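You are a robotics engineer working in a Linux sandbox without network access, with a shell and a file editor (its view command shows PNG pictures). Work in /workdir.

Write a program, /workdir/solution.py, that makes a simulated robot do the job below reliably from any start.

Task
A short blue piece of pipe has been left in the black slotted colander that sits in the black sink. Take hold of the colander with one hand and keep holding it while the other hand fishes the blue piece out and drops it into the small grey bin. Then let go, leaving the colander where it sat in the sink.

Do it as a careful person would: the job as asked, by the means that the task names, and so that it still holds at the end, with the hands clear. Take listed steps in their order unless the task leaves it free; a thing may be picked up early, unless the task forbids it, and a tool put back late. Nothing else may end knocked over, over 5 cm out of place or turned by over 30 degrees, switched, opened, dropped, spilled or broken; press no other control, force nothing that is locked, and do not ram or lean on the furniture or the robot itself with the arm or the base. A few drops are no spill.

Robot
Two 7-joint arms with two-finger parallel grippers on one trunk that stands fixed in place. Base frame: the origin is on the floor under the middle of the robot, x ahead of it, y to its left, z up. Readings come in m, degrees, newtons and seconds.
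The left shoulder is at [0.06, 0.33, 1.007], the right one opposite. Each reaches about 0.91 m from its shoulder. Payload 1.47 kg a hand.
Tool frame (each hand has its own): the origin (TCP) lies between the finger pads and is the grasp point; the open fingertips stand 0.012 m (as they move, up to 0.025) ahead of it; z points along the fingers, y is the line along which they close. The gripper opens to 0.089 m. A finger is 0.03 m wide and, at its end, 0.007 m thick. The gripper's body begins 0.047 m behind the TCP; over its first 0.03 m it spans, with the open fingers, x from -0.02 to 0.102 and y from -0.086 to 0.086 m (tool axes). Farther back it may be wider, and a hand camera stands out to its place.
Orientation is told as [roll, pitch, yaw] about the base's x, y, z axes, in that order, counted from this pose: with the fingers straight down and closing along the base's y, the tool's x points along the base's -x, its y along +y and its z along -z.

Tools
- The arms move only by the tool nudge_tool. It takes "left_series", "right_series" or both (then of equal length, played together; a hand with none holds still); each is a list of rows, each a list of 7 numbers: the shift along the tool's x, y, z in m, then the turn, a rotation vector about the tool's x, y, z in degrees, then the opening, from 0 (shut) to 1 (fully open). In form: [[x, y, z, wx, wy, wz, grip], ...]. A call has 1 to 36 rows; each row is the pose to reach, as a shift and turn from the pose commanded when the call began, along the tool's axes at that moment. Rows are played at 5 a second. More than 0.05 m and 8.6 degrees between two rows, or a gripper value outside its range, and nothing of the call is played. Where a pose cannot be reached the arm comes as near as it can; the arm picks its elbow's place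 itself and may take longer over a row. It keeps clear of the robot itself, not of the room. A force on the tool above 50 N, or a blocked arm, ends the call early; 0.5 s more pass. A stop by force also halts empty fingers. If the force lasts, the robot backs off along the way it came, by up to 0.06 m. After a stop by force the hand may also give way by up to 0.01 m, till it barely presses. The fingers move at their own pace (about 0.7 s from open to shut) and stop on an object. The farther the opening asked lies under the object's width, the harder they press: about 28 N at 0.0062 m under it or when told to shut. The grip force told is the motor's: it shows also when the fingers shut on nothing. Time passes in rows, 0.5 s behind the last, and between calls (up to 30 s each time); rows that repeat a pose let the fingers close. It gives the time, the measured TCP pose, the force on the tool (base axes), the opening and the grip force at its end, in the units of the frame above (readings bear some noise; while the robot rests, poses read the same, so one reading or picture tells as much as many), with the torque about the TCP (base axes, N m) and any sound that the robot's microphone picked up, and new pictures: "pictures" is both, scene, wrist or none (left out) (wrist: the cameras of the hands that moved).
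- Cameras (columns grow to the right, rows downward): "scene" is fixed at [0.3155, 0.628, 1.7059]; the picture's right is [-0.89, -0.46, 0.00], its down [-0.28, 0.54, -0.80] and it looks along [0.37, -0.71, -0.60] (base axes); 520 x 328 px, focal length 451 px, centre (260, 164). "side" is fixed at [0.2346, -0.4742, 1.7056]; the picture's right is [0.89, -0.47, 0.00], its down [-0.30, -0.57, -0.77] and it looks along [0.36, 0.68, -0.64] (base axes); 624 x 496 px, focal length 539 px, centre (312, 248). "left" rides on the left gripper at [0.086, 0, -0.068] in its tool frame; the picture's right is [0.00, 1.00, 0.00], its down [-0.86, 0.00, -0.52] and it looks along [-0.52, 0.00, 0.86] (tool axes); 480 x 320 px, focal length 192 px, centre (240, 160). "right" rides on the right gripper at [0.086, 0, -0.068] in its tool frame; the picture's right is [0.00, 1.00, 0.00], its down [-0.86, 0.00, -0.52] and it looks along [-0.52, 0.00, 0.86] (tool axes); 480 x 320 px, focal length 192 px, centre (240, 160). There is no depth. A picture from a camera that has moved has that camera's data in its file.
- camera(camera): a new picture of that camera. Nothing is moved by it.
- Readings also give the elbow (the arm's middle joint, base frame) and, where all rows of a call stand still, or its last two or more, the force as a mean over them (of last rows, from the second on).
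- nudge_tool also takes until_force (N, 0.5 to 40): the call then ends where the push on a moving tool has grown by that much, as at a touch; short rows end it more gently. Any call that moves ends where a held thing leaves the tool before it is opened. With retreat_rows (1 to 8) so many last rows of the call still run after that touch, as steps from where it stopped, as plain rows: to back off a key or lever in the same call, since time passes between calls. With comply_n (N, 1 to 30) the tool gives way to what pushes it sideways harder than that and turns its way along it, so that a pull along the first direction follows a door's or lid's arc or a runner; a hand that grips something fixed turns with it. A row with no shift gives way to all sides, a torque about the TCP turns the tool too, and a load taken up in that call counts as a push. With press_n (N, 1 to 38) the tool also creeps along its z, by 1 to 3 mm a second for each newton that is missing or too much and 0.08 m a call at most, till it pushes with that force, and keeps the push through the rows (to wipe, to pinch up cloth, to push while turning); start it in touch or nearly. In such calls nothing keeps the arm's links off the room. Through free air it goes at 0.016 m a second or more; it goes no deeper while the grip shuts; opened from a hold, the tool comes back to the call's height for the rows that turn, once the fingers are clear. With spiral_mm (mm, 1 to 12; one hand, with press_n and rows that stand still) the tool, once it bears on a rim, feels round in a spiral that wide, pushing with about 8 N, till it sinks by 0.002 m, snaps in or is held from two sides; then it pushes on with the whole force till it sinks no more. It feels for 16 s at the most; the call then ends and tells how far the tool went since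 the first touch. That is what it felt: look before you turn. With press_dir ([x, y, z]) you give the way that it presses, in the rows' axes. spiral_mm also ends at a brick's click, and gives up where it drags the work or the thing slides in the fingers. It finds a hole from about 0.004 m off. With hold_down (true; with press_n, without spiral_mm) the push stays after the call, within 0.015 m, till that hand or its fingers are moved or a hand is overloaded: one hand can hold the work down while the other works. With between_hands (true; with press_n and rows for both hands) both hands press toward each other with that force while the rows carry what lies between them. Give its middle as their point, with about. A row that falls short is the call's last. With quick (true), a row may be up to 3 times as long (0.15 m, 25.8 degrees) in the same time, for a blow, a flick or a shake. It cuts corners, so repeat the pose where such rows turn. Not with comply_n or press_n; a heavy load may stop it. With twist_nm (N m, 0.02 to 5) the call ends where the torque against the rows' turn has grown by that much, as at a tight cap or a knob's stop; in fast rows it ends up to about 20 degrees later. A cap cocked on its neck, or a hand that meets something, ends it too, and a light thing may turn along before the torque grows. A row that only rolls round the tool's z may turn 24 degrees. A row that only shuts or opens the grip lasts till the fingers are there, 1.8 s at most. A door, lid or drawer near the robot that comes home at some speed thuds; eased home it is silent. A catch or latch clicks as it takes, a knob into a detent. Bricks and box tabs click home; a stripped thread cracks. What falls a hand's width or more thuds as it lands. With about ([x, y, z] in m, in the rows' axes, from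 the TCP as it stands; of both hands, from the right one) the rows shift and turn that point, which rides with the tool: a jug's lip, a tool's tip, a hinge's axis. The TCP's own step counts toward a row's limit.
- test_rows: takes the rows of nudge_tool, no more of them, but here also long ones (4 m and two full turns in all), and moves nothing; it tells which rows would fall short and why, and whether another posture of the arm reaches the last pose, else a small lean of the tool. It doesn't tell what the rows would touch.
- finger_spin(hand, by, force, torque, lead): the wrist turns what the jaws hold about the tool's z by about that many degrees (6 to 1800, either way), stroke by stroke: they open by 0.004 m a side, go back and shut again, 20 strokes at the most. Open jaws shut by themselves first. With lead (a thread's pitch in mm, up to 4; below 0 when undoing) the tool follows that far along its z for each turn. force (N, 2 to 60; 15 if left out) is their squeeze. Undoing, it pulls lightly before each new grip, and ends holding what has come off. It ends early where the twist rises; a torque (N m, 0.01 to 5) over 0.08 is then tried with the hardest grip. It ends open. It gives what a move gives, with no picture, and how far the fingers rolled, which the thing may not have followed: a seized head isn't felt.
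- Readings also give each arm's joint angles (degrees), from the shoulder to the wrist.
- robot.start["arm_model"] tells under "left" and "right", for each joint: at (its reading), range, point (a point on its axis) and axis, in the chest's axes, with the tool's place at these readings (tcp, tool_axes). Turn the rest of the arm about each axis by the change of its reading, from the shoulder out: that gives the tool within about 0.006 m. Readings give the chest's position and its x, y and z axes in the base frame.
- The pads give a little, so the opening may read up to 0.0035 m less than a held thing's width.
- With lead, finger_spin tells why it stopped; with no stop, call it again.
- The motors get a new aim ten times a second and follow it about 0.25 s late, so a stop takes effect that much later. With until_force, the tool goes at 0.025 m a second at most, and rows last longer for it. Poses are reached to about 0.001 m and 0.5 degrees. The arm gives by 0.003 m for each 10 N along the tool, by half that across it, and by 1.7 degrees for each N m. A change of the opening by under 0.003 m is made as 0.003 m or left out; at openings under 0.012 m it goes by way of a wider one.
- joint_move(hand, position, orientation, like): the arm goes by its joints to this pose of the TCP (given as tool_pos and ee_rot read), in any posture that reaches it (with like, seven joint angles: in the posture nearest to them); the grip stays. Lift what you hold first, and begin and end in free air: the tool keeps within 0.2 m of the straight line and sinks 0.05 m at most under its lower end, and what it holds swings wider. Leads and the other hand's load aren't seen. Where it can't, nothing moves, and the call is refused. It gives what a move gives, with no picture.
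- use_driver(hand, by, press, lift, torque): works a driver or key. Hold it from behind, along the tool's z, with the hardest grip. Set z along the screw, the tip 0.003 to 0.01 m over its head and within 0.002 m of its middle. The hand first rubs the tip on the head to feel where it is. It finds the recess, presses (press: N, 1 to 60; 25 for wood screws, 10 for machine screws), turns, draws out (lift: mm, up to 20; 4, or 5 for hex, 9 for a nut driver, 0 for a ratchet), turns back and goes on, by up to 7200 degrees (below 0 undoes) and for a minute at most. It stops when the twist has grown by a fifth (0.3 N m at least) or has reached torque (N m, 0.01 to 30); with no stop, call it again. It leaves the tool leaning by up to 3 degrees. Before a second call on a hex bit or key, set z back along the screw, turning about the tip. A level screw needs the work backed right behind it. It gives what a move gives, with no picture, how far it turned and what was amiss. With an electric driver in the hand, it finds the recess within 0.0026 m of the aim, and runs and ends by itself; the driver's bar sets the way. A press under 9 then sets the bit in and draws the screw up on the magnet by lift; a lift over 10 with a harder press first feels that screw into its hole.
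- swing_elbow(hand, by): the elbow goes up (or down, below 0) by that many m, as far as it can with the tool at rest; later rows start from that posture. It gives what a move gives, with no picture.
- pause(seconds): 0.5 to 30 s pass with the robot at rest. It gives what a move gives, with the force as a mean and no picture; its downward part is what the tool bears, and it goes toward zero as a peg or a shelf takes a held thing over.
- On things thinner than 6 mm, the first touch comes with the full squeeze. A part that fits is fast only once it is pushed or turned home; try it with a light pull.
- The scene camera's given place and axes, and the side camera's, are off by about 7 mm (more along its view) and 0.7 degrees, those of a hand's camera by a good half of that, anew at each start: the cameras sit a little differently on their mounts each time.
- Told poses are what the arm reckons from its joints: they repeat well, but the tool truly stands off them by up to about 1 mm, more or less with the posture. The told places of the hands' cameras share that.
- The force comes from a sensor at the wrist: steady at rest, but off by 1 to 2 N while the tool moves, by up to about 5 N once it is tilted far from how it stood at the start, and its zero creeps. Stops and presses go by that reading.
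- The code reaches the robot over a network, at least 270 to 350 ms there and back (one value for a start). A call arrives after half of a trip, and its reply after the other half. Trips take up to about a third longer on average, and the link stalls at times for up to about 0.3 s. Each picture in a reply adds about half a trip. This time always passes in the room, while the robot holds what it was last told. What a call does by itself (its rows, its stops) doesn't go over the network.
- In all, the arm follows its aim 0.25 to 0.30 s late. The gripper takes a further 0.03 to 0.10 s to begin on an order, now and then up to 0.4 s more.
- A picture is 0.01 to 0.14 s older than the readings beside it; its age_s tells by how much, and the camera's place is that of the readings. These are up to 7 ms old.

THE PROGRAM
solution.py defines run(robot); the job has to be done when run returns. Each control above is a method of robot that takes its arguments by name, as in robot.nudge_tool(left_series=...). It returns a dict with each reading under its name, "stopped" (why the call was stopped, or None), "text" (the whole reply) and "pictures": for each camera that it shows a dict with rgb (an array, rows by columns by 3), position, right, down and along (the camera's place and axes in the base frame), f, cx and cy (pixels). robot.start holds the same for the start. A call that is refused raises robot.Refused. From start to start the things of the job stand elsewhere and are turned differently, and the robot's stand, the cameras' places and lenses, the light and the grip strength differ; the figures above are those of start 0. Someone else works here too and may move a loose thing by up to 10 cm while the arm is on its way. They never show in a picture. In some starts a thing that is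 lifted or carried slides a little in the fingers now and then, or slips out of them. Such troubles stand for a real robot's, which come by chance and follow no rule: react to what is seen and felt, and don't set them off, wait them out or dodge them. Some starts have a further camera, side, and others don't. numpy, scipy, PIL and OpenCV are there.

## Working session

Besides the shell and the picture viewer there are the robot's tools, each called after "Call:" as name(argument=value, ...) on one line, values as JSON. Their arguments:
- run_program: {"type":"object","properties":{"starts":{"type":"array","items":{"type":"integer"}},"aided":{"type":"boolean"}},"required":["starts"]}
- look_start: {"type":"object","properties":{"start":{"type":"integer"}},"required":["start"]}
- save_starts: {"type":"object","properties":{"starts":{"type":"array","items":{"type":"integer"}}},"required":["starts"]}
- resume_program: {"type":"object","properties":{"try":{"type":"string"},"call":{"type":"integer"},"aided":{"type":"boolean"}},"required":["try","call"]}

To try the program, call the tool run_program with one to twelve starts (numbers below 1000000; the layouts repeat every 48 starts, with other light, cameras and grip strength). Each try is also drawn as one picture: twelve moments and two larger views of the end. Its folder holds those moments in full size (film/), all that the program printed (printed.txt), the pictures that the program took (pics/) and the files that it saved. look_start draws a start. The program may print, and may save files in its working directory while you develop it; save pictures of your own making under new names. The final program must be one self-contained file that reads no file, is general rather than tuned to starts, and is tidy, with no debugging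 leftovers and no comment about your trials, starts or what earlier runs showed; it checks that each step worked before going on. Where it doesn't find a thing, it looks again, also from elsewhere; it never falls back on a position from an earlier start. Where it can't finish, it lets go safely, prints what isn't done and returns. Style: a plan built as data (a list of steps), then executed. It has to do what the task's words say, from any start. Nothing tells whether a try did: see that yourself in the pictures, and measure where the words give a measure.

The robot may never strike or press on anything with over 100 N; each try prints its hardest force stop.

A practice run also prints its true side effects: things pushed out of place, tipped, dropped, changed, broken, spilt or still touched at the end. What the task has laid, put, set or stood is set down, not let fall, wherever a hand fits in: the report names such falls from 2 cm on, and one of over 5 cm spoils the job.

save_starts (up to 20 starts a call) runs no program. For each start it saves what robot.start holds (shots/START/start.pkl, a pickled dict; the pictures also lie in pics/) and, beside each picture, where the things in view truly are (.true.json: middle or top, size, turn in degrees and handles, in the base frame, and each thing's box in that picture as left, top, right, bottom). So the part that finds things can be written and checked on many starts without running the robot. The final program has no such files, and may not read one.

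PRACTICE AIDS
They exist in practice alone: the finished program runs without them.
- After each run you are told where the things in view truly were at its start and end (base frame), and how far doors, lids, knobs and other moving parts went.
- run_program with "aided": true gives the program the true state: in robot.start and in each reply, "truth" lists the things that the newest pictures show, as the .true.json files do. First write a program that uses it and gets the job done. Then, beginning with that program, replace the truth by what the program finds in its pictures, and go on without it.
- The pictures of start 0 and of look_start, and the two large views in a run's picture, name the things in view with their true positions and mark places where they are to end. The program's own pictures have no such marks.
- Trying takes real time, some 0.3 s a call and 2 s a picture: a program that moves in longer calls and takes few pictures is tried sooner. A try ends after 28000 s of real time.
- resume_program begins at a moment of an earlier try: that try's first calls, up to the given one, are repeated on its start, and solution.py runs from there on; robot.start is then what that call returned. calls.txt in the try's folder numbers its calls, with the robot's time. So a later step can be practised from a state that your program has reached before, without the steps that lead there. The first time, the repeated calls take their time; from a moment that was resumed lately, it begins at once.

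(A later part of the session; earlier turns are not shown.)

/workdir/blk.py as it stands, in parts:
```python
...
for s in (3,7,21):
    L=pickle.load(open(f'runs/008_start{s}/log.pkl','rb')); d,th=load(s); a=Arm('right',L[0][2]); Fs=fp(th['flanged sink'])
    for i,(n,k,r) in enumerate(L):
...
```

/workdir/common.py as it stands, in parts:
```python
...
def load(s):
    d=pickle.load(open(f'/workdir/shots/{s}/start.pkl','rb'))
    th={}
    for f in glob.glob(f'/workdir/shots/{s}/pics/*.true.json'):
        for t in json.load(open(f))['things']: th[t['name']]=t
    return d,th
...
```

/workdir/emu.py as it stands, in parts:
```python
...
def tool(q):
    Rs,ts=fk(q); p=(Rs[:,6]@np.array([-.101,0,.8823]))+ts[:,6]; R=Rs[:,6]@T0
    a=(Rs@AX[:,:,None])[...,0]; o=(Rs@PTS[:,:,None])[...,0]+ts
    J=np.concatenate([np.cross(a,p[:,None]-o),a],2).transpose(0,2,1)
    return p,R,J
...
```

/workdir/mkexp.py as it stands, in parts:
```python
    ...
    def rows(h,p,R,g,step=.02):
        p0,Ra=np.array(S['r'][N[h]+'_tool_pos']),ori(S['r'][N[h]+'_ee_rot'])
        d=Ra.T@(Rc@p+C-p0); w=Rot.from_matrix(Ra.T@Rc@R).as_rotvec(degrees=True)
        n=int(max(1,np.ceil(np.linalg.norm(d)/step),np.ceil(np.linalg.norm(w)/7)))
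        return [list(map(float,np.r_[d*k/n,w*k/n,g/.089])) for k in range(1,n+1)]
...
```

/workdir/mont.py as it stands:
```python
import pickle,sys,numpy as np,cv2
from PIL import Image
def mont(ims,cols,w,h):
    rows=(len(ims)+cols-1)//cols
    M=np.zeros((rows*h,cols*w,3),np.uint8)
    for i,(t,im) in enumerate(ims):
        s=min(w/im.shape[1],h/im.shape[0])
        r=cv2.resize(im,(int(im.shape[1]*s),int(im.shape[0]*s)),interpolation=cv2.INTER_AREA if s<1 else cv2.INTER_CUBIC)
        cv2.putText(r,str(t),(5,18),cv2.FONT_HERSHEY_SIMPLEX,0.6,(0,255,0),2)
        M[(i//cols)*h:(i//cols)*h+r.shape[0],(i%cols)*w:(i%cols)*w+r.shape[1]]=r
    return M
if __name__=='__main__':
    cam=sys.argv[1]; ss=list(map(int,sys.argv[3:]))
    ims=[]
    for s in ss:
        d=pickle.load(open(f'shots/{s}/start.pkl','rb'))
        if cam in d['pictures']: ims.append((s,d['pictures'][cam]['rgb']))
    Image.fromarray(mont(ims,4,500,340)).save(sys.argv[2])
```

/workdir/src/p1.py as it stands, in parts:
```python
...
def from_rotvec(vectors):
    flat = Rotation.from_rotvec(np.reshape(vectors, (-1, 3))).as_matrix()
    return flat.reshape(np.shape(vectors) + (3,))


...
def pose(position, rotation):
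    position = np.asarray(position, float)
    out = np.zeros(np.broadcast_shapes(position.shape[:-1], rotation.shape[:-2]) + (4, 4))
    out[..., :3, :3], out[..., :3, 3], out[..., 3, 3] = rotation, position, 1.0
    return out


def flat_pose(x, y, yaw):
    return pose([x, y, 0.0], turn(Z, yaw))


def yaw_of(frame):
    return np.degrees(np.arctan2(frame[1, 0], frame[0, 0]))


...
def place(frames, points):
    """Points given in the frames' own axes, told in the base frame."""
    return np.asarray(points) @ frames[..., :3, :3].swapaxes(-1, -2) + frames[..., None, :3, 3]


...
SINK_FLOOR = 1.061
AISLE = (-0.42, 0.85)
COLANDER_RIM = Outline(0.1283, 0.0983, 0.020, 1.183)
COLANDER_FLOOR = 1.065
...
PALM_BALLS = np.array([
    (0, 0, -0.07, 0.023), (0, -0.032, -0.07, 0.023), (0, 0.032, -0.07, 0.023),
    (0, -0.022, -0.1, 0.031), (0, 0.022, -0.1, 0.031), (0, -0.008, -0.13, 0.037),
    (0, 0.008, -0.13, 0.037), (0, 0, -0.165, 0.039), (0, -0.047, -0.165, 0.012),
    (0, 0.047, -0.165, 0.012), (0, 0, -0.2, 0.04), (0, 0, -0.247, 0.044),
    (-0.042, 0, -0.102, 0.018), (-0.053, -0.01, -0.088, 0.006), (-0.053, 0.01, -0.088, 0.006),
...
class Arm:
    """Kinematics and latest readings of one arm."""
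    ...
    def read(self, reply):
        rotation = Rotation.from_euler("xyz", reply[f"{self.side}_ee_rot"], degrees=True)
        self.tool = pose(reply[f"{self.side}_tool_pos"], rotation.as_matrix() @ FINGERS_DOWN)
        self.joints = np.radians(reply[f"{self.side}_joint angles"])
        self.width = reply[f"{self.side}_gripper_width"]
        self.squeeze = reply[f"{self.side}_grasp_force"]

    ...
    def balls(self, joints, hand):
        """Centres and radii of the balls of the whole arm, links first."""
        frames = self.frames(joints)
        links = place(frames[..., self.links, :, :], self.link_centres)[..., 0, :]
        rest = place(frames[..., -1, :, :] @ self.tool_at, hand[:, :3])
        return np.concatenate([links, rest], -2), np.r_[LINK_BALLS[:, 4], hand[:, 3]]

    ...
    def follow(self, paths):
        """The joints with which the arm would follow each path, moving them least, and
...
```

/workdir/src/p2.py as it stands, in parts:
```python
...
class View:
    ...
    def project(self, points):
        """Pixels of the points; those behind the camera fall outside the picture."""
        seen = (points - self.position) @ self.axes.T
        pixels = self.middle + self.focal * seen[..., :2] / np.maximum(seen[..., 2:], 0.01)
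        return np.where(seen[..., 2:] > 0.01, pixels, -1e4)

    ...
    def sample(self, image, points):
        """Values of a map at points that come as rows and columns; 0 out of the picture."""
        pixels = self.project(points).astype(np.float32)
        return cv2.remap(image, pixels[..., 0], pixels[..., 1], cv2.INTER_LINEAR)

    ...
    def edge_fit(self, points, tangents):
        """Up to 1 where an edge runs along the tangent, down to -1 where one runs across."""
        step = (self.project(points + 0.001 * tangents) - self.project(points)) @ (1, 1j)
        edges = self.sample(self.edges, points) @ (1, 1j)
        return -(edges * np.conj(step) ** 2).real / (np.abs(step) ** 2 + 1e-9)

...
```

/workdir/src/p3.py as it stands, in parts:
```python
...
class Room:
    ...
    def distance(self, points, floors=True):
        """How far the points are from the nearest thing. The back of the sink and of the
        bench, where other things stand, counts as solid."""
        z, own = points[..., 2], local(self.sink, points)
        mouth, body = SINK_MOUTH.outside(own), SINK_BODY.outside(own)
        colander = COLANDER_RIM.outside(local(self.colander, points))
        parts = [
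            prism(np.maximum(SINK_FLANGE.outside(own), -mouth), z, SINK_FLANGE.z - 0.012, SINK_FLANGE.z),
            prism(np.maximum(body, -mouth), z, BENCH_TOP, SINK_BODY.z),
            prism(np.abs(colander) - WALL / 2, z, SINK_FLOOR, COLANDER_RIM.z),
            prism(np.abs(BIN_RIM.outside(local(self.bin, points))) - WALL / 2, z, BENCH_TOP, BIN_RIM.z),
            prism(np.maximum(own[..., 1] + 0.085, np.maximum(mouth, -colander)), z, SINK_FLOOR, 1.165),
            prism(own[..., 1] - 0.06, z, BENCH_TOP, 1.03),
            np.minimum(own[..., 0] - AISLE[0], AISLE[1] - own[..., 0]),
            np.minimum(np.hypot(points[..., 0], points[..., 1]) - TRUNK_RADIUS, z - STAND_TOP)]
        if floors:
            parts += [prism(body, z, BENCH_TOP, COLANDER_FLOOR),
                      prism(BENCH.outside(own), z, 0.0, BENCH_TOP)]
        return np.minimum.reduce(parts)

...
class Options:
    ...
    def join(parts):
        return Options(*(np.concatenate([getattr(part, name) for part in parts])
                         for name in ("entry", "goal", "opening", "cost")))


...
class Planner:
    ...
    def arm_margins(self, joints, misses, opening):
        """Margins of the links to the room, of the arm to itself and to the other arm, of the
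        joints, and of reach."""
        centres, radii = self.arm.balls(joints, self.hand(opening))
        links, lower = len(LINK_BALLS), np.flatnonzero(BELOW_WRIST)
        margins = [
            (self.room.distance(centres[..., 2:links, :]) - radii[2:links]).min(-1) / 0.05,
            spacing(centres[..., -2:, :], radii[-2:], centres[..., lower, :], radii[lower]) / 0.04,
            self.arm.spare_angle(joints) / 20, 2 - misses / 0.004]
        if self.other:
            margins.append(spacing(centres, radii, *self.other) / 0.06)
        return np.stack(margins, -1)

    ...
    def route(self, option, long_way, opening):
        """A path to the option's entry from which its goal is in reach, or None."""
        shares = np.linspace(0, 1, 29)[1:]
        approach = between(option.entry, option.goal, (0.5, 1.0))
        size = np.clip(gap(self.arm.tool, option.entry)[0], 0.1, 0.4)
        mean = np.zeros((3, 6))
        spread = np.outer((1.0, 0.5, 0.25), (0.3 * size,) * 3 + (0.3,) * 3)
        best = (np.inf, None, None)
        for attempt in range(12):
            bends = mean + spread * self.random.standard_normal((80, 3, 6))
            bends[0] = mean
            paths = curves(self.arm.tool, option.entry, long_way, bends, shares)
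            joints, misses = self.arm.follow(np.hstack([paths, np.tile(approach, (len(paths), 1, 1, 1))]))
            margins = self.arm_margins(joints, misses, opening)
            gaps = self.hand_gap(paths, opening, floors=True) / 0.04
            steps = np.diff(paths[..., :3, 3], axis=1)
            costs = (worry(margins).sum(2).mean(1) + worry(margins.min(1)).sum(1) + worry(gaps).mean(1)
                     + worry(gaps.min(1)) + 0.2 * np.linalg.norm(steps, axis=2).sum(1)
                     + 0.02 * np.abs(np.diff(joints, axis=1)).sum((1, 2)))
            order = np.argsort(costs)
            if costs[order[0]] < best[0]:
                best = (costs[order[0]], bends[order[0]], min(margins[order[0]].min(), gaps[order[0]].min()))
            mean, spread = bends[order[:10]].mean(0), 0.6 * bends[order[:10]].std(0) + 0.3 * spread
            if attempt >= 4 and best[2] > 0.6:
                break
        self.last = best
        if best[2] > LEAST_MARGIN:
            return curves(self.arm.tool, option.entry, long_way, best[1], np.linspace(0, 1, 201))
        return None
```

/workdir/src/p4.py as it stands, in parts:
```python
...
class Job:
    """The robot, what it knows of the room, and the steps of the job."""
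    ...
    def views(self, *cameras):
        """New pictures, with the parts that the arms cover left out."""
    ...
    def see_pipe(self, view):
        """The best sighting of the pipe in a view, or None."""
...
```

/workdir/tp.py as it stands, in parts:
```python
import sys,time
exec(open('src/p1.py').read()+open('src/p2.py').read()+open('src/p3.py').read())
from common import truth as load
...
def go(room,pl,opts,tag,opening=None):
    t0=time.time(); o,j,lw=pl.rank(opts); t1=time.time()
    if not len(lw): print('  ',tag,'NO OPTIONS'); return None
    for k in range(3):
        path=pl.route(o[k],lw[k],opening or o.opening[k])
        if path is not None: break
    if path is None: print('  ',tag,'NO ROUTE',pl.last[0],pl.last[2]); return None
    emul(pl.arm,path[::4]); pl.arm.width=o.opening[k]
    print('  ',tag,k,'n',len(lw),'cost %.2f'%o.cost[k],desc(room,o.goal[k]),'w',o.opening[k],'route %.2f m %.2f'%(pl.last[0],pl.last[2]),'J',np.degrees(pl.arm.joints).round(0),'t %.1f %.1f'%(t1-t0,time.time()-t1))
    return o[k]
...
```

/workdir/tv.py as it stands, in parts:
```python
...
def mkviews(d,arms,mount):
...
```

View /workdir/view/a.png

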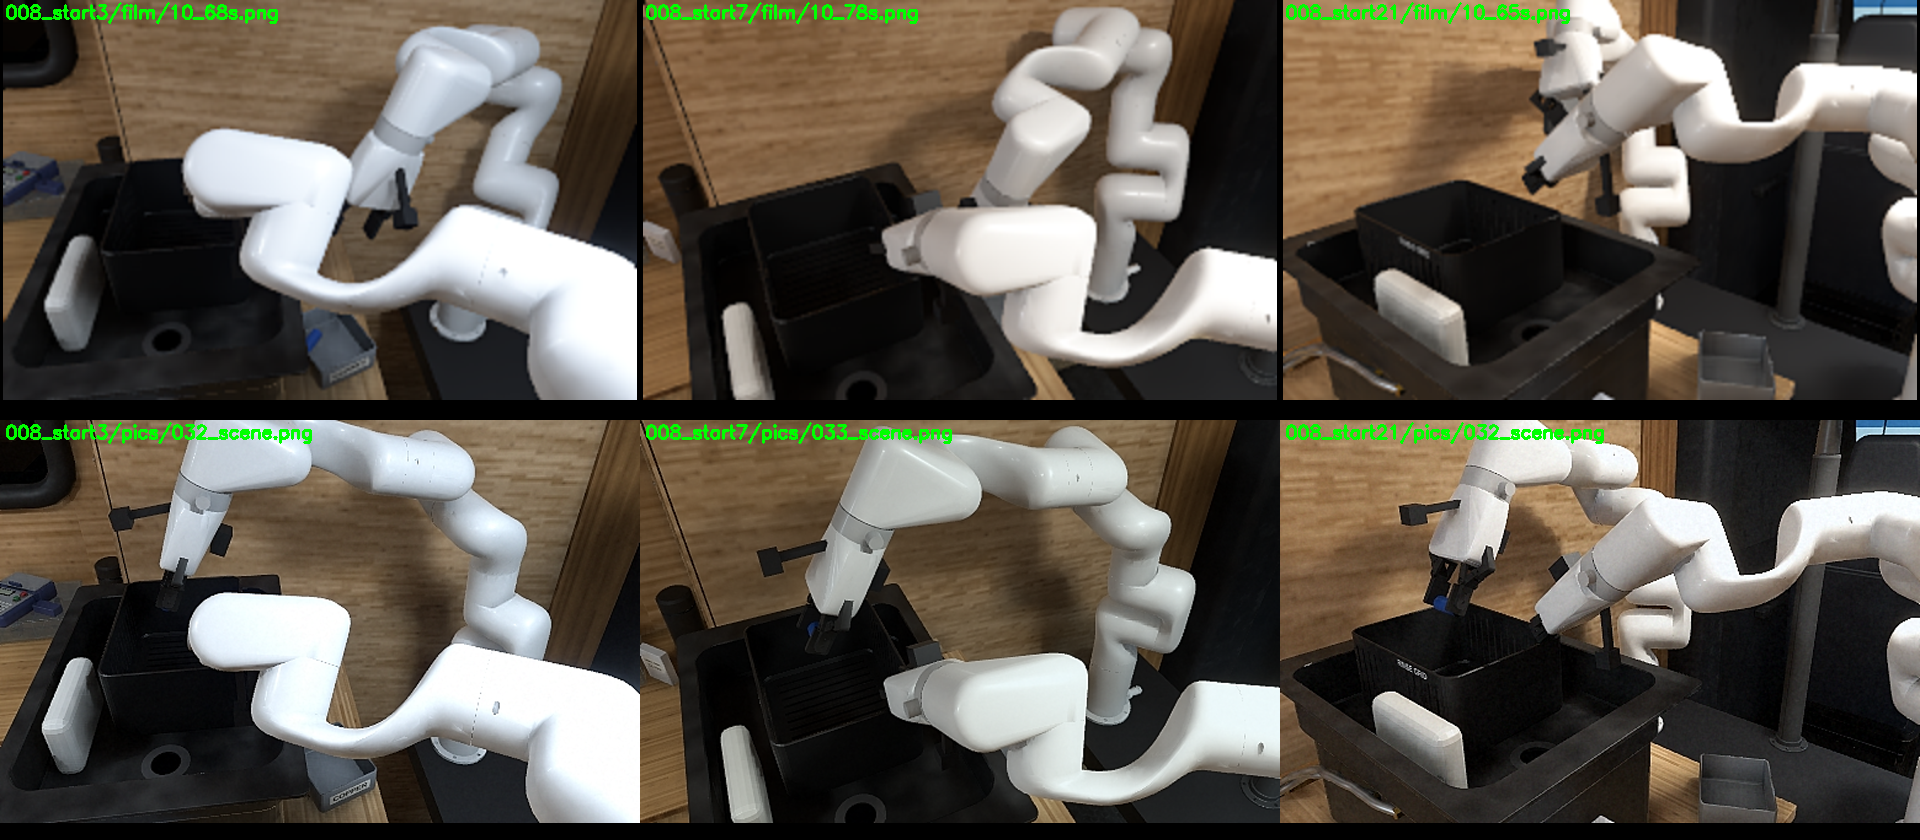

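```bash
cd /workdir && cat > post.py <<'EOF'
from tv import *
import pickle,glob
def fp(t): return flat_pose(*t['centre'][:2],t['yaw'])
xs=np.arange(-.75,-.1,.004); ys=np.arange(-.3,1.3,.004)
x,y=np.meshgrid(xs,ys); acc={}
def add(v,Fs):
    for z in np.arange(.7,1.6,.05):
        P=place(Fs,np.dstack([x,y,x*0+z])); e=v.edge_fit(P,np.array([0,0,1.])); s=v.sample(v.seen,P)
        k=int((z-.69)/.3); a=acc.setdefault(k,[0,0]); a[0]=a[0]+e*s; a[1]=a[1]+s
for s in range(48):
    d,th=load(s); Fs=fp(th['flanged sink']); arms={h:Arm(h,d) for h in('left','right')}
    V=mkviews(d,arms,{h:np.zeros(3) for h in arms})
    for v in V.values(): add(v,Fs)
ims=[]
for k in sorted(acc):
    m=acc[k][0]/(acc[k][1]+20); im=cv2.applyColorMap((np.clip((m+.15)/.7,0,1)*255).astype(np.uint8),cv2.COLORMAP_VIRIDIS)[...,::-1]
    im=cv2.resize(im,None,fx=2.5,fy=2.5)
    for gx in np.arange(-.7,-.1,.1): cv2.putText(im,'|%.1f'%gx,(int((gx+.75)/.004*2.5),12),0,.4,(255,255,255))
    for gy in np.arange(-.2,1.3,.1): cv2.putText(im,'_%.1f'%gy,(0,int((gy+.3)/.004*2.5)),0,.4,(255,255,255))
    ims.append(im)
Image.fromarray(np.hstack(ims)).save('view/a.png')
EOF
time python post.py
```

```text
real	0m35.954s
user	0m35.867s
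sys	0m0.204s
```

View /workdir/view/a.png

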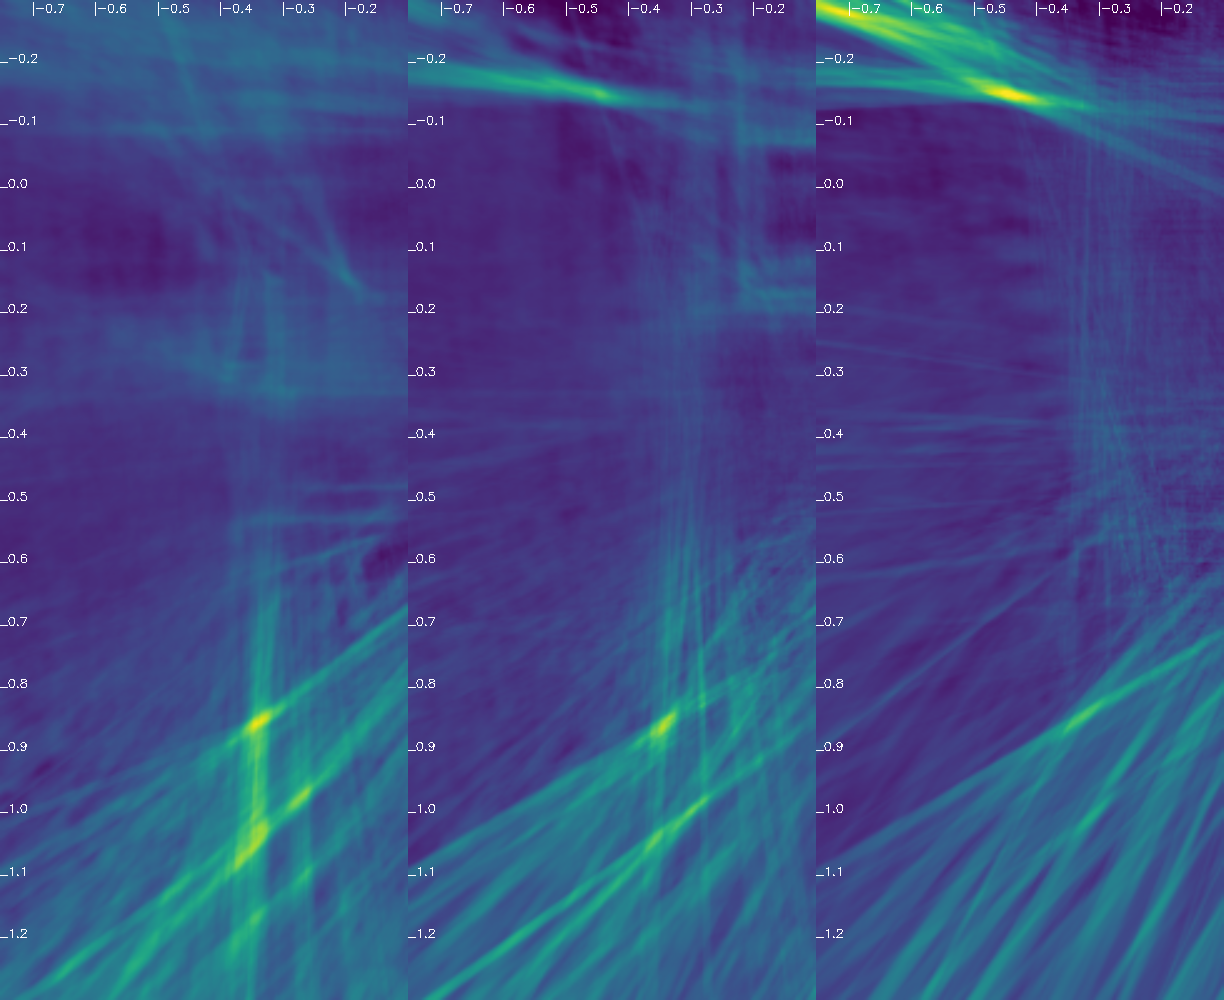

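```bash
cd /workdir && sed -e 's/xs=np.arange(-.75,-.1,.004); ys=np.arange(-.3,1.3,.004)/xs=np.arange(.2,1.5,.008); ys=np.arange(-.5,1.6,.008)/; s/np.arange(-.7,-.1,.1): cv2.putText(im,.|%.1f.%gx,(int((gx+.75)\/.004/np.arange(.3,1.5,.1): cv2.putText(im,"|%.1f"%gx,(int((gx-.2)\/.008/; s/np.arange(-.2,1.3,.1)/np.arange(-.4,1.6,.1)/; s/(gy+.3)\/.004/(gy+.5)\/.008/' post.py > post2.py && python post2.py
cat > emu2.py <<'EOF'
from tp import *
import pickle,glob
def moves(pat):
    out=[]
    for f in sorted(glob.glob(pat)):
        L=pickle.load(open(f,'rb')); prev=L[0][2]
        for n,k,r in L[1:]:
            if n!='nudge_tool': continue
            h='left' if 'left_series' in k else 'right'; rows=np.array(k[h+'_series'])
            if not r['stopped'] and np.abs(rows[-1,:3]).max()>.03:
                a=Arm(h,L[0][2]); a.read(prev); P=a.tool@pose(rows[:,:3],from_rotvec(np.radians(rows[:,3:6])))
                out.append((f,a,P,np.radians(r[h+'_joint angles'])))
            prev=r
    return out
if __name__=='__main__':
    M=moves('runs/00[78]*/log.pkl'); pickle.dump([(f,a.side,a.joints,a.tool,P,q) for f,a,P,q in M],open('moves.pkl','wb'))
    for f,a,P,q in M:
        j,m=a.follow(P[None]); e=np.linalg.norm(a.balls(j[0,-1],PALM_BALLS)[0]-a.balls(q,PALM_BALLS)[0],axis=1).max()
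        if e>.012: print(f[5:16],a.side,len(P),'from',np.degrees(a.joints).round(0),'to',np.degrees(q).round(0),'err',np.degrees(j[0,-1]-q).round(0),'%.3f'%e)
    print(len(M))
EOF
python emu2.py
```

```text
008_start3/ right 16 from [ 30.   5. -24.  74.  -1.  78.   7.] to [ 49. -35. -17. 107. -19.  87. -49.] err [-5.  1.  3. -0.  2. -0. -2.] 0.014
008_start4/ right 23 from [ 38.  -1. -29.  83.  -5.  68.   9.] to [ 20. -32.  -1. 139. -11.  72. 113.] err [-4. -0.  4. -0.  2.  0. -2.] 0.012
166
```

View /workdir/view/a.png

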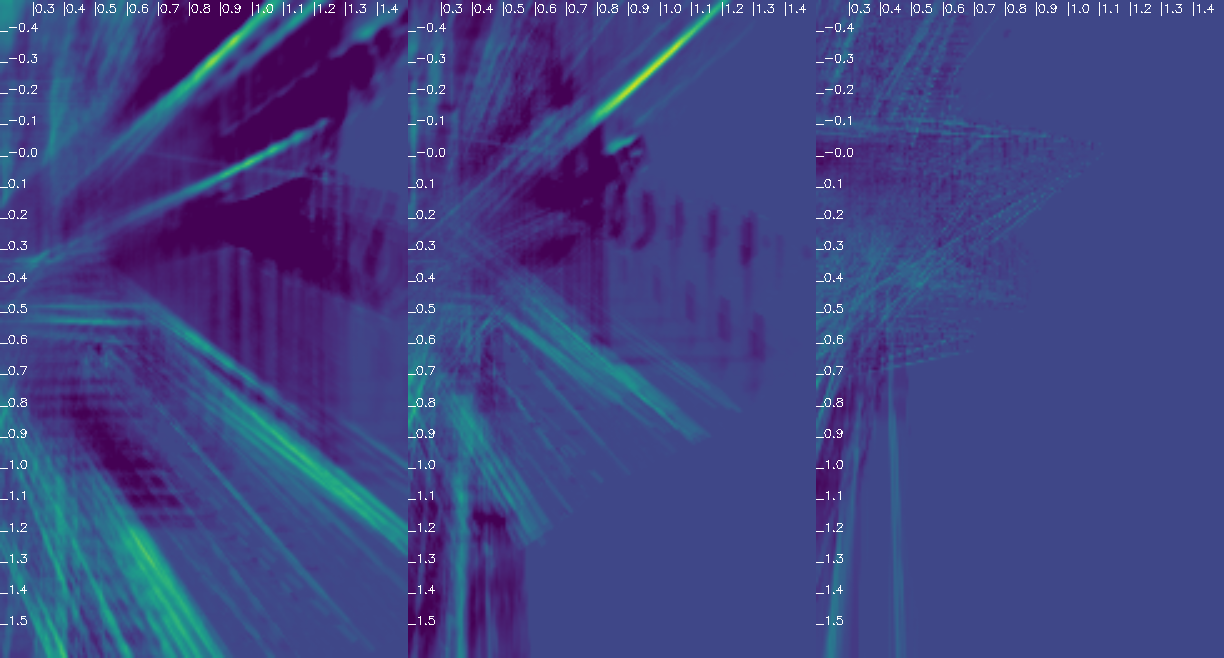

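```bash
cd /workdir && python - <<'EOF'
s=open('src/p1.py').read()
s=s.replace("AISLE = (-0.42, 0.85)\n","SIDE_WALL, SIDE_WALL_SKEW, CABINET = -0.418, 0.1, 0.85\n")
open('src/p1.py','w').write(s)
s=open('src/p3.py').read()
s=s.replace("np.minimum(own[..., 0] - AISLE[0], AISLE[1] - own[..., 0]),","np.minimum(own[..., 0] - SIDE_WALL - SIDE_WALL_SKEW * own[..., 1], CABINET - own[..., 0]),")
s=s.replace('''        margins = [
            (self.room.distance(centres[..., 2:links, :]) - radii[2:links]).min(-1) / 0.05,
''','''        gaps = self.room.distance(centres[..., 2:links, :]) - radii[2:links]
        margins = [
            gaps[..., :4].min(-1) / 0.03, gaps[..., 4:].min(-1) / 0.06,
''')
open('src/p3.py','w').write(s)
EOF
(python tp.py $(seq 0 23) > o1.txt &  python tp.py $(seq 24 47) > o2.txt; wait); cat o1.txt o2.txt | grep -v "^   n\|joint cost" | awk '/^[0-9]/{h=$0} /NO|m 0\.[0-4]/{print h; print}' | cut -c1-200
```

```text
4 [0.62, -0.26, 1.122] bin [0.   0.24 0.  ] fisher right
   drop 0 n 108 cost 0.09 p[ 0.1 24.  94.2] lean 20 to 15 camdir -165 w 0.042 route 0.49 m 0.49 J [ 31. -27.  -3. 135. -21.  78. 109.] t 0.4 1.1
5 [0.62, -0.26, 1.122] bin [0.   0.25 0.  ] fisher right
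   drop 0 n 98 cost 0.07 p[ 0.  24.6 93.9] lean 10 to 15 camdir -165 w 0.064 route 0.46 m 0.40 J [ 20. -30.   1. 137. -10.  75.  98.] t 0.4 1.2
6 [0.67, -0.21, 1.122] bin [-0.    0.23  0.  ] fisher right
   drop 0 n 223 cost 0.13 p[-0.6 23.2 93.9] lean 10 to 30 camdir -150 w 0.064 route 0.52 m 0.32 J [  4. -18.  17. 127.  -5.  69.  82.] t 0.3 1.1
9 [0.62, -0.26, 1.122] bin [0.12 0.25 0.  ] fisher right
   drop 0 n 191 cost 0.07 p[11.7 24.5 93.9] lean 10 to 45 camdir -135 w 0.064 route 0.41 m 0.45 J [ 32. -24.   6. 132.  -8.  70.  85.] t 0.3 1.0
12 [0.67, -0.21, 1.122] bin [-0.04  0.26  0.  ] fisher right
   see 0 n 239 cost 0.01 p[  1.1   3.2 125.8] lean 29 to 84 camdir -88 w 0.064 route 0.47 m 0.44 J [ 23.   9.  -7.  69. -10.  76.  16.] t 0.1 1.0
12 [0.67, -0.21, 1.122] bin [-0.04  0.26  0.  ] fisher right
   drop 0 n 172 cost 0.08 p[-4.  25.9 93.9] lean 10 to -30 camdir 150 w 0.064 route 0.42 m 0.49 J [ 14. -15.   4. 123.  -6.  80. 139.] t 0.4 1.0
15 [0.62, -0.26, 1.122] bin [0.22 0.24 0.  ] fisher right
   drop 0 n 226 cost 0.09 p[22.9 23.3 94. ] lean 10 to 105 camdir -45 w 0.064 route 0.49 m 0.36 J [ 34. -16.  10. 127.  -2.  60.   0.] t 0.4 1.1
18 [0.62, -0.26, 1.122] bin [0.11 0.24 0.  ] fisher right
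   drop 0 n 236 cost 0.09 p[11.  23.4 93.9] lean 10 to 150 camdir -30 w 0.064 route 0.40 m 0.48 J [ -7. -33.  25. 138.  22.  67. -52.] t 0.3 1.2
26 [0.67, -0.21, 1.122] bin [0.07 0.26 0.  ] fisher right
   drop 0 n 154 cost 0.10 p[ 6.5 25.2 94. ] lean 10 to 15 camdir -135 w 0.064 route 0.54 m 0.32 J [ 42. -11.  -7. 120. -11.  75.  84.] t 0.4 1.1
29 [0.67, -0.31, 1.122] bin [0.38 0.25 0.  ] fisher right
   hold 0 n 3 cost 0.43 p[  8.7   9.8 118.3] lean 60 to -0 camdir -0 w 0.028 route 0.52 m 0.48 J [ 37.  36.  -1.  48.  53.  63. 115.] t 0.0 1.0
35 [0.67, -0.21, 1.122] bin [0.26 0.25 0.  ] fisher right
   drop 0 n 213 cost 0.09 p[26.6 24.2 93.9] lean 10 to 135 camdir -45 w 0.064 route 0.49 m 0.38 J [ 48.   0.  -1. 111.  -0.  59.   2.] t 0.4 0.9
37 [0.62, -0.21, 1.122] bin [0.08 0.24 0.  ] fisher right
   drop 0 n 239 cost 0.09 p[ 7.8 23.8 93.9] lean 10 to 45 camdir -135 w 0.064 route 0.54 m 0.30 J [-19. -34.  48. 130.  16.  72.  64.] t 0.3 1.0
45 [0.67, -0.21, 1.122] bin [0.25 0.26 0.  ] fisher right
   drop 0 n 219 cost 0.08 p[25.4 25.7 93.9] lean 10 to 120 camdir -60 w 0.064 route 0.39 m 0.49 J [ 39.  -3.   9. 114.  -3.  59.  20.] t 0.4 1.0
```

```bash
cd /workdir && python - <<'EOF'
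s=open('src/p3.py').read()
s=s.replace("best = (costs[order[0]], bends[order[0]], min(margins[order[0]].min(), gaps[order[0]].min()))","best = (costs[order[0]], bends[order[0]], min(margins[order[0]].min(), gaps[order[0]].min()), margins[order[0]].min(0), gaps[order[0]].min(), margins[order[0]].argmin(0))")
open('src/p3.py','w').write(s)
s=open('tp.py').read()
s=s.replace("'J',np.degrees","pl.last[3].round(1),'%.1f'%pl.last[4],pl.last[5],'J',np.degrees")
open('tp.py','w').write(s)
EOF
python tp.py 4 5 6 12 15 26 35 37 | grep -v "^   n\|joint cost" | cut -c1-220
```

```text
4 [0.62, -0.26, 1.122] bin [0.   0.24 0.  ] fisher right
   see 0 n 229 cost 0.01 p[ -1.6   2.5 125.9] lean 28 to 135 camdir -39 w 0.064 route 0.27 m 0.75 [4.4 0.7 2.1 1.5 2.  1.3] 1.6 [ 0  0  3  8 26 15] J [ 55.   6. -64.  73.  28.  87. -56.] t 0.1 0.4
   hold 0 n 5 cost 0.10 p[  8.5   9.8 118.7] lean 50 to -0 camdir 180 w 0.028 route 0.27 m 0.68 [4.9 1.7 3.4 1.3 2.  0.9] 0.7 [27 29  0  0  0 29] J [ 40.  21.  -5.  64.  45.  67. -62.] t 0.0 0.4
   pick 0 n 111 cost 0.21 p[ -0.1  -2.7 109.7] lean 25 to 143 camdir -20 w 0.042 route 0.13 m 0.91 [5.  1.1 3.9 1.6 1.5 0.9] 1.7 [27 29 29 27 28  0] J [ 35.  18. -61.  62.  40. 100. -82.] t 0.1 0.4
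   drop 0 n 108 cost 0.09 p[ 0.1 24.  94.2] lean 20 to 15 camdir -165 w 0.042 route 0.49 m 0.49 [5.  1.1 2.7 1.7 2.  1.1] 0.5 [23 24 29  0  5 26] J [ 31. -27.  -3. 135. -21.  78. 109.] t 0.4 0.9
5 [0.62, -0.26, 1.122] bin [0.   0.25 0.  ] fisher right
   see 0 n 240 cost 0.01 p[ -0.    2.6 126. ] lean 27 to 90 camdir -90 w 0.064 route 0.29 m 0.64 [4.6 0.6 2.3 1.6 2.  1.4] 1.6 [0 0 0 0 2 9] J [ 35.  -3. -24.  81.  -6.  75.  10.] t 0.1 0.4
   hold 0 n 5 cost 0.13 p[  8.6   9.8 118.5] lean 55 to -0 camdir -0 w 0.028 route 0.35 m 0.66 [5.1 1.4 2.7 1.2 2.  0.8] 0.7 [27 29 27  0  0 27] J [ 46.  19. -14.  71.  54.  64. 111.] t 0.0 0.4
   pick 0 n 235 cost 0.18 p[  0.   -2.8 109.4] lean 30 to 90 camdir -90 w 0.064 route 0.13 m 0.68 [5.5 1.  3.9 2.6 2.  0.7] 2.1 [29 29 29  0 28 29] J [ 34.  -1. -25.  84.  -5.  67.  10.] t 0.1 0.4
   drop 0 n 98 cost 0.07 p[ 0.  24.6 93.9] lean 10 to 15 camdir -165 w 0.064 route 0.46 m 0.40 [5.2 1.2 2.8 1.7 2.  1.1] 0.4 [29 13 29 29 29  0] J [ 20. -30.   1. 137. -10.  75.  98.] t 0.4 0.9
6 [0.67, -0.21, 1.122] bin [-0.    0.23  0.  ] fisher right
   see 0 n 239 cost 0.01 p[  1.1   3.2 125.8] lean 29 to 84 camdir -88 w 0.064 route 0.38 m 0.60 [3.5 0.6 2.1 1.3 2.  1.2] 1.8 [0 0 2 5 2 1] J [ 12.   9.   6.  69. -13.  76.  17.] t 0.1 0.5
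   hold 0 n 5 cost 0.19 p[  8.6   9.8 118.5] lean 55 to -0 camdir -0 w 0.028 route 0.42 m 0.56 [4.9 1.4 2.7 1.2 2.  0.6] 0.7 [27 29 27  0 28 28] J [ 27.  23.   2.  65.  50.  68. 110.] t 0.0 0.9
   pick 0 n 65 cost 0.18 p[  0.   -2.8 109.4] lean 30 to 90 camdir -90 w 0.064 route 0.15 m 0.68 [3.9 1.  3.8 1.9 1.9 0.7] 2.0 [ 3 29 18 27 28 29] J [ 9. 12.  5. 67. -9. 71. 15.] t 0.0 0.4
   drop 0 n 223 cost 0.13 p[-0.6 23.2 93.9] lean 10 to 30 camdir -150 w 0.064 route 0.52 m 0.32 [3.9 1.1 3.  2.1 2.  1.1] 0.3 [ 0 19 29  0 29  0] J [  4. -18.  17. 127.  -5.  69.  82.] t 0.3 1.0
12 [0.67, -0.21, 1.122] bin [-0.04  0.26  0.  ] fisher right
   see 0 n 239 cost 0.01 p[  1.1   3.2 125.8] lean 29 to 84 camdir -88 w 0.064 route 0.47 m 0.44 [3.2 0.4 1.9 1.3 2.  1. ] 1.6 [ 0  0  3  5 25  3] J [ 23.   9.  -7.  69. -10.  76.  16.] t 0.1 0.9
   hold 0 n 5 cost 0.19 p[  8.6   9.8 118.5] lean 55 to -0 camdir -0 w 0.028 route 0.43 m 0.56 [4.9 1.4 2.7 1.2 2.  0.6] 0.7 [27 29 27  0  0 28] J [ 37.  23. -13.  64.  57.  72. 108.] t 0.0 0.9
   pick 0 n 65 cost 0.18 p[  0.   -2.8 109.4] lean 30 to 90 camdir -90 w 0.064 route 0.15 m 0.68 [3.9 1.  3.9 1.9 1.9 0.7] 2.0 [ 2 29  0 27 28 29] J [19. 12. -7. 67. -5. 71. 13.] t 0.0 0.5
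   drop 0 n 172 cost 0.08 p[-4.  25.9 93.9] lean 10 to -30 camdir 150 w 0.064 route 0.42 m 0.49 [3.8 1.  2.6 1.8 2.  1.2] 0.5 [21 11 29 29 29  0] J [ 14. -15.   4. 123.  -6.  80. 139.] t 0.4 0.9
15 [0.62, -0.26, 1.122] bin [0.22 0.24 0.  ] fisher right
   see 0 n 240 cost 0.01 p[  1.1   3.2 125.8] lean 29 to 84 camdir -88 w 0.064 route 0.18 m 1.41 [5.1 1.4 2.4 1.9 2.  1.4] 1.4 [ 0  2  0  0 27 10] J [ 21.  -5.  -8.  85. -10.  72.  13.] t 0.1 0.4
   hold 0 n 5 cost 0.19 p[  8.6   9.8 118.5] lean 55 to -0 camdir -0 w 0.028 route 0.41 m 0.56 [5.  1.4 2.7 1.6 2.  0.6] 0.7 [27 29 27  0  0 28] J [ 40.  18.  -5.  71.  51.  62. 112.] t 0.0 0.9
   pick 0 n 236 cost 0.18 p[  0.   -2.8 109.4] lean 30 to 90 camdir -90 w 0.064 route 0.15 m 0.68 [5.2 1.  3.8 2.6 2.  0.7] 2.2 [29 29 14  4 28 29] J [ 20.  -1. -11.  84.  -5.  67.  10.] t 0.1 0.4
   drop 0 n 226 cost 0.09 p[22.9 23.3 94. ] lean 10 to 105 camdir -45 w 0.064 route 0.49 m 0.36 [5.  1.3 3.9 2.3 2.  1. ] 0.4 [21 17 15 29 29 27] J [ 34. -16.  10. 127.  -2.  60.   0.] t 0.3 1.0
26 [0.67, -0.21, 1.122] bin [0.07 0.26 0.  ] fisher right
   see 0 n 235 cost 0.01 p[  1.1   3.2 125.8] lean 29 to 84 camdir -88 w 0.064 route 0.38 m 0.64 [3.2 0.6 1.7 0.8 2.  1.2] 1.5 [0 0 4 5 8 9] J [ 34.   9. -20.  69.  -7.  75.  14.] t 0.1 0.5
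   hold 0 n 5 cost 0.19 p[  8.6   9.8 118.5] lean 55 to -0 camdir -0 w 0.028 route 0.42 m 0.56 [4.9 1.4 2.7 1.2 2.  0.6] 0.7 [27 29 27  0  0 28] J [ 33.  23.  -7.  64.  54.  70. 109.] t 0.0 1.0
   pick 0 n 64 cost 0.18 p[  0.   -2.8 109.4] lean 30 to 90 camdir -90 w 0.064 route 0.15 m 0.68 [3.9 1.  3.8 1.9 1.9 0.7] 2.1 [11 29 15 27 28 29] J [ 30.  13. -21.  67.  -1.  71.  11.] t 0.0 0.5
   drop 0 n 154 cost 0.10 p[ 6.5 25.2 94. ] lean 10 to 15 camdir -135 w 0.064 route 0.54 m 0.32 [3.7 1.1 3.  2.  2.  1. ] 0.3 [24 26 29  0 29 28] J [ 42. -11.  -7. 120. -11.  75.  84.] t 0.4 1.0
35 [0.67, -0.21, 1.122] bin [0.26 0.25 0.  ] fisher right
   see 0 n 236 cost 0.01 p[  1.1   3.2 125.8] lean 29 to 84 camdir -88 w 0.064 route 0.31 m 0.67 [3.3 0.7 2.8 1.7 2.  1.2] 1.4 [0 0 2 5 0 1] J [ 30.   9. -15.  69.  -8.  75.  15.] t 0.1 0.5
   hold 0 n 5 cost 0.19 p[  8.6   9.8 118.5] lean 55 to -0 camdir -0 w 0.028 route 0.41 m 0.56 [4.9 1.4 2.7 1.7 2.  0.6] 0.7 [27 29 27  0 28 28] J [ 34.  23.  -8.  64.  54.  70. 108.] t 0.0 1.0
   pick 0 n 64 cost 0.18 p[  0.   -2.8 109.4] lean 30 to 90 camdir -90 w 0.064 route 0.15 m 0.68 [3.9 1.  3.8 1.9 1.9 0.7] 2.0 [ 0 29 17 27 28 29] J [ 26.  13. -16.  67.  -2.  71.  12.] t 0.0 0.4
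   drop 0 n 213 cost 0.09 p[26.6 24.2 93.9] lean 10 to 135 camdir -45 w 0.064 route 0.49 m 0.38 [3.5 1.2 3.9 2.  2.  0.9] 0.4 [19 17  2  0 28 27] J [ 48.   0.  -1. 111.  -0.  59.   2.] t 0.4 1.1
37 [0.62, -0.21, 1.122] bin [0.08 0.24 0.  ] fisher right
   see 0 n 238 cost 0.01 p[  0.    4.9 125.5] lean 34 to 84 camdir -102 w 0.064 route 0.16 m 1.29 [4.1 1.8 2.1 1.3 2.  1.9] 1.5 [ 9 28  0  0  0 27] J [-25. -13.  36.  94.  -3.  64.  24.] t 0.1 0.4
   hold 0 n 5 cost 0.18 p[  8.5   9.8 118.7] lean 50 to -0 camdir -0 w 0.028 route 0.43 m 0.51 [5.1 1.7 2.7 1.1 1.9 0.5] 0.7 [27 29 27  0  0 28] J [ 31.  14.   1.  74.  44.  67. 114.] t 0.0 1.0
   pick 0 n 216 cost 0.19 p[  0.   -2.8 109.4] lean 30 to 90 camdir -90 w 0.064 route 0.17 m 0.66 [4.1 1.  3.8 2.6 1.9 0.7] 1.7 [ 0 29 13 27 28 28] J [-22.   1.  38.  81.  -9.  69.  17.] t 0.1 0.5
   drop 0 n 239 cost 0.09 p[ 7.8 23.8 93.9] lean 10 to 45 camdir -135 w 0.064 route 0.54 m 0.30 [4.1 1.5 3.3 2.1 2.  1.1] 0.3 [ 0  0 29 29 29  0] J [-19. -34.  48. 130.  16.  72.  64.] t 0.4 1.0
```

```bash
cd /workdir && cat > hs.py <<'EOF'
import sys,time,pickle,glob,os
exec("\n".join(open(f'/workdir/src/p{i}.py').read() for i in(1,2,3,4)))
from common import truth as load
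from PIL import Image
from mont import mont
np.set_printoptions(precision=2,suppress=True,linewidth=190)
def fp(t): return flat_pose(*t['centre'][:2],t['yaw'])
def err(F,t,mod=180): return np.r_[(F[:2,3]-t['centre'][:2])*1000,(yaw_of(F)-t.get('yaw',0)+mod/2)%mod-mod/2].round(1)
class Fake:
    def camera(s,camera): return s.r
def shots(pat):
    "yields (tag, job, camera, view, truth, rgb)"
    for f in sorted(glob.glob(pat+'/log.pkl')):
        L=pickle.load(open(f,'rb')); R=Fake(); R.start=L[0][2]; s=int(f.split('start')[1].split('/')[0].split('_')[0])
        job=Job(R); th=load(s%48)[1]; th.update({t['name']:t for t in R.start.get('truth',[])})
        job.room.sink=fp(th['flanged sink'])
        for i,(n,k,r) in enumerate(L):
            th.update({t['name']:t for t in r.get('truth') or []})
            job.room.colander=fp(th['sink colander']); job.room.bin=fp(th['parts bin'])
            if 'left_tool_pos' in r:
                for a in job.arms.values(): a.read(r)
            if n=='camera':
                R.r=r; c=k['camera']
                yield f"{f.split('/')[1]}:{i}:{c}",job,c,(lambda c=c: job.views(c)[0]),dict(th),r['pictures'][c]['rgb']
EOF
cat > t1.py <<'EOF'
from hs import *
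ims=[]
for tag,job,c,mk,th,rgb in shots('runs/008*'):
    if c in job.arms and job.arms[c].tool[2,3]<1.06 and job.arms[c].width>.03 and job.arms[c].squeeze<5 and not any(t.split(':')[0]==tag.split(':')[0] for t,_ in ims):
        v=mk(); p=v.project(np.array(th['pipe offcut']['centre'])).astype(int)
        base=np.median(v.blue[v.light<=np.percentile(v.light,40)])
        print(tag,'base %.2f'%base,'pipe %.2f'%v.blue[p[1],p[0]],'beside %.2f'%np.median(v.blue[p[1]-35:p[1]+35,p[0]-35:p[0]+35]),rgb[p[1],p[0]], job.see_pipe(v))
        ims+=[(tag,rgb),(tag,cv2.applyColorMap((np.clip((v.blue+.5)/2,0,1)*255).astype(np.uint8),cv2.COLORMAP_TURBO)[...,::-1].copy())]
Image.fromarray(mont(ims,4,480,320)).save('view/a.png')
EOF
python t1.py | grep -v "^ *\[" | cut -c1-120
```

```text
008_start0:33:left base -0.19 pipe 0.79 beside 0.02 [ 39  67 129] None
008_start1:34:right base -0.12 pipe 0.59 beside 0.06 [ 76 103 169] Sighting(pose=array([[ 0.7 , -0.71,  0.  ,  0.42],
008_start2:36:right base -0.19 pipe 0.80 beside 0.06 [ 40  66 131] None
008_start4:34:right base -0.12 pipe 0.75 beside 0.09 [ 46  68 132] Sighting(pose=array([[ 1.  ,  0.03,  0.  ,  0.38],
008_start40:31:left base -0.10 pipe 0.72 beside 0.04 [ 56  85 157] Sighting(pose=array([[ 0.03, -1.  ,  0.  ,  0.29],
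008_start44:33:left base -0.11 pipe 0.84 beside 0.09 [ 44  74 149] Sighting(pose=array([[ 0.97, -0.25,  0.  ,  0.53],
008_start5:37:right base -0.34 pipe 0.71 beside -0.07 [ 38  62 114] None
008_start6:37:right base -0.11 pipe 0.84 beside 0.09 [ 44  74 149] Sighting(pose=array([[ 0.51, -0.86,  0.  ,  0.44],
008_start8:31:right base -0.17 pipe 0.67 beside -0.01 [37 50 96] Sighting(pose=array([[-0.49, -0.87,  0.  ,  0.38],
```

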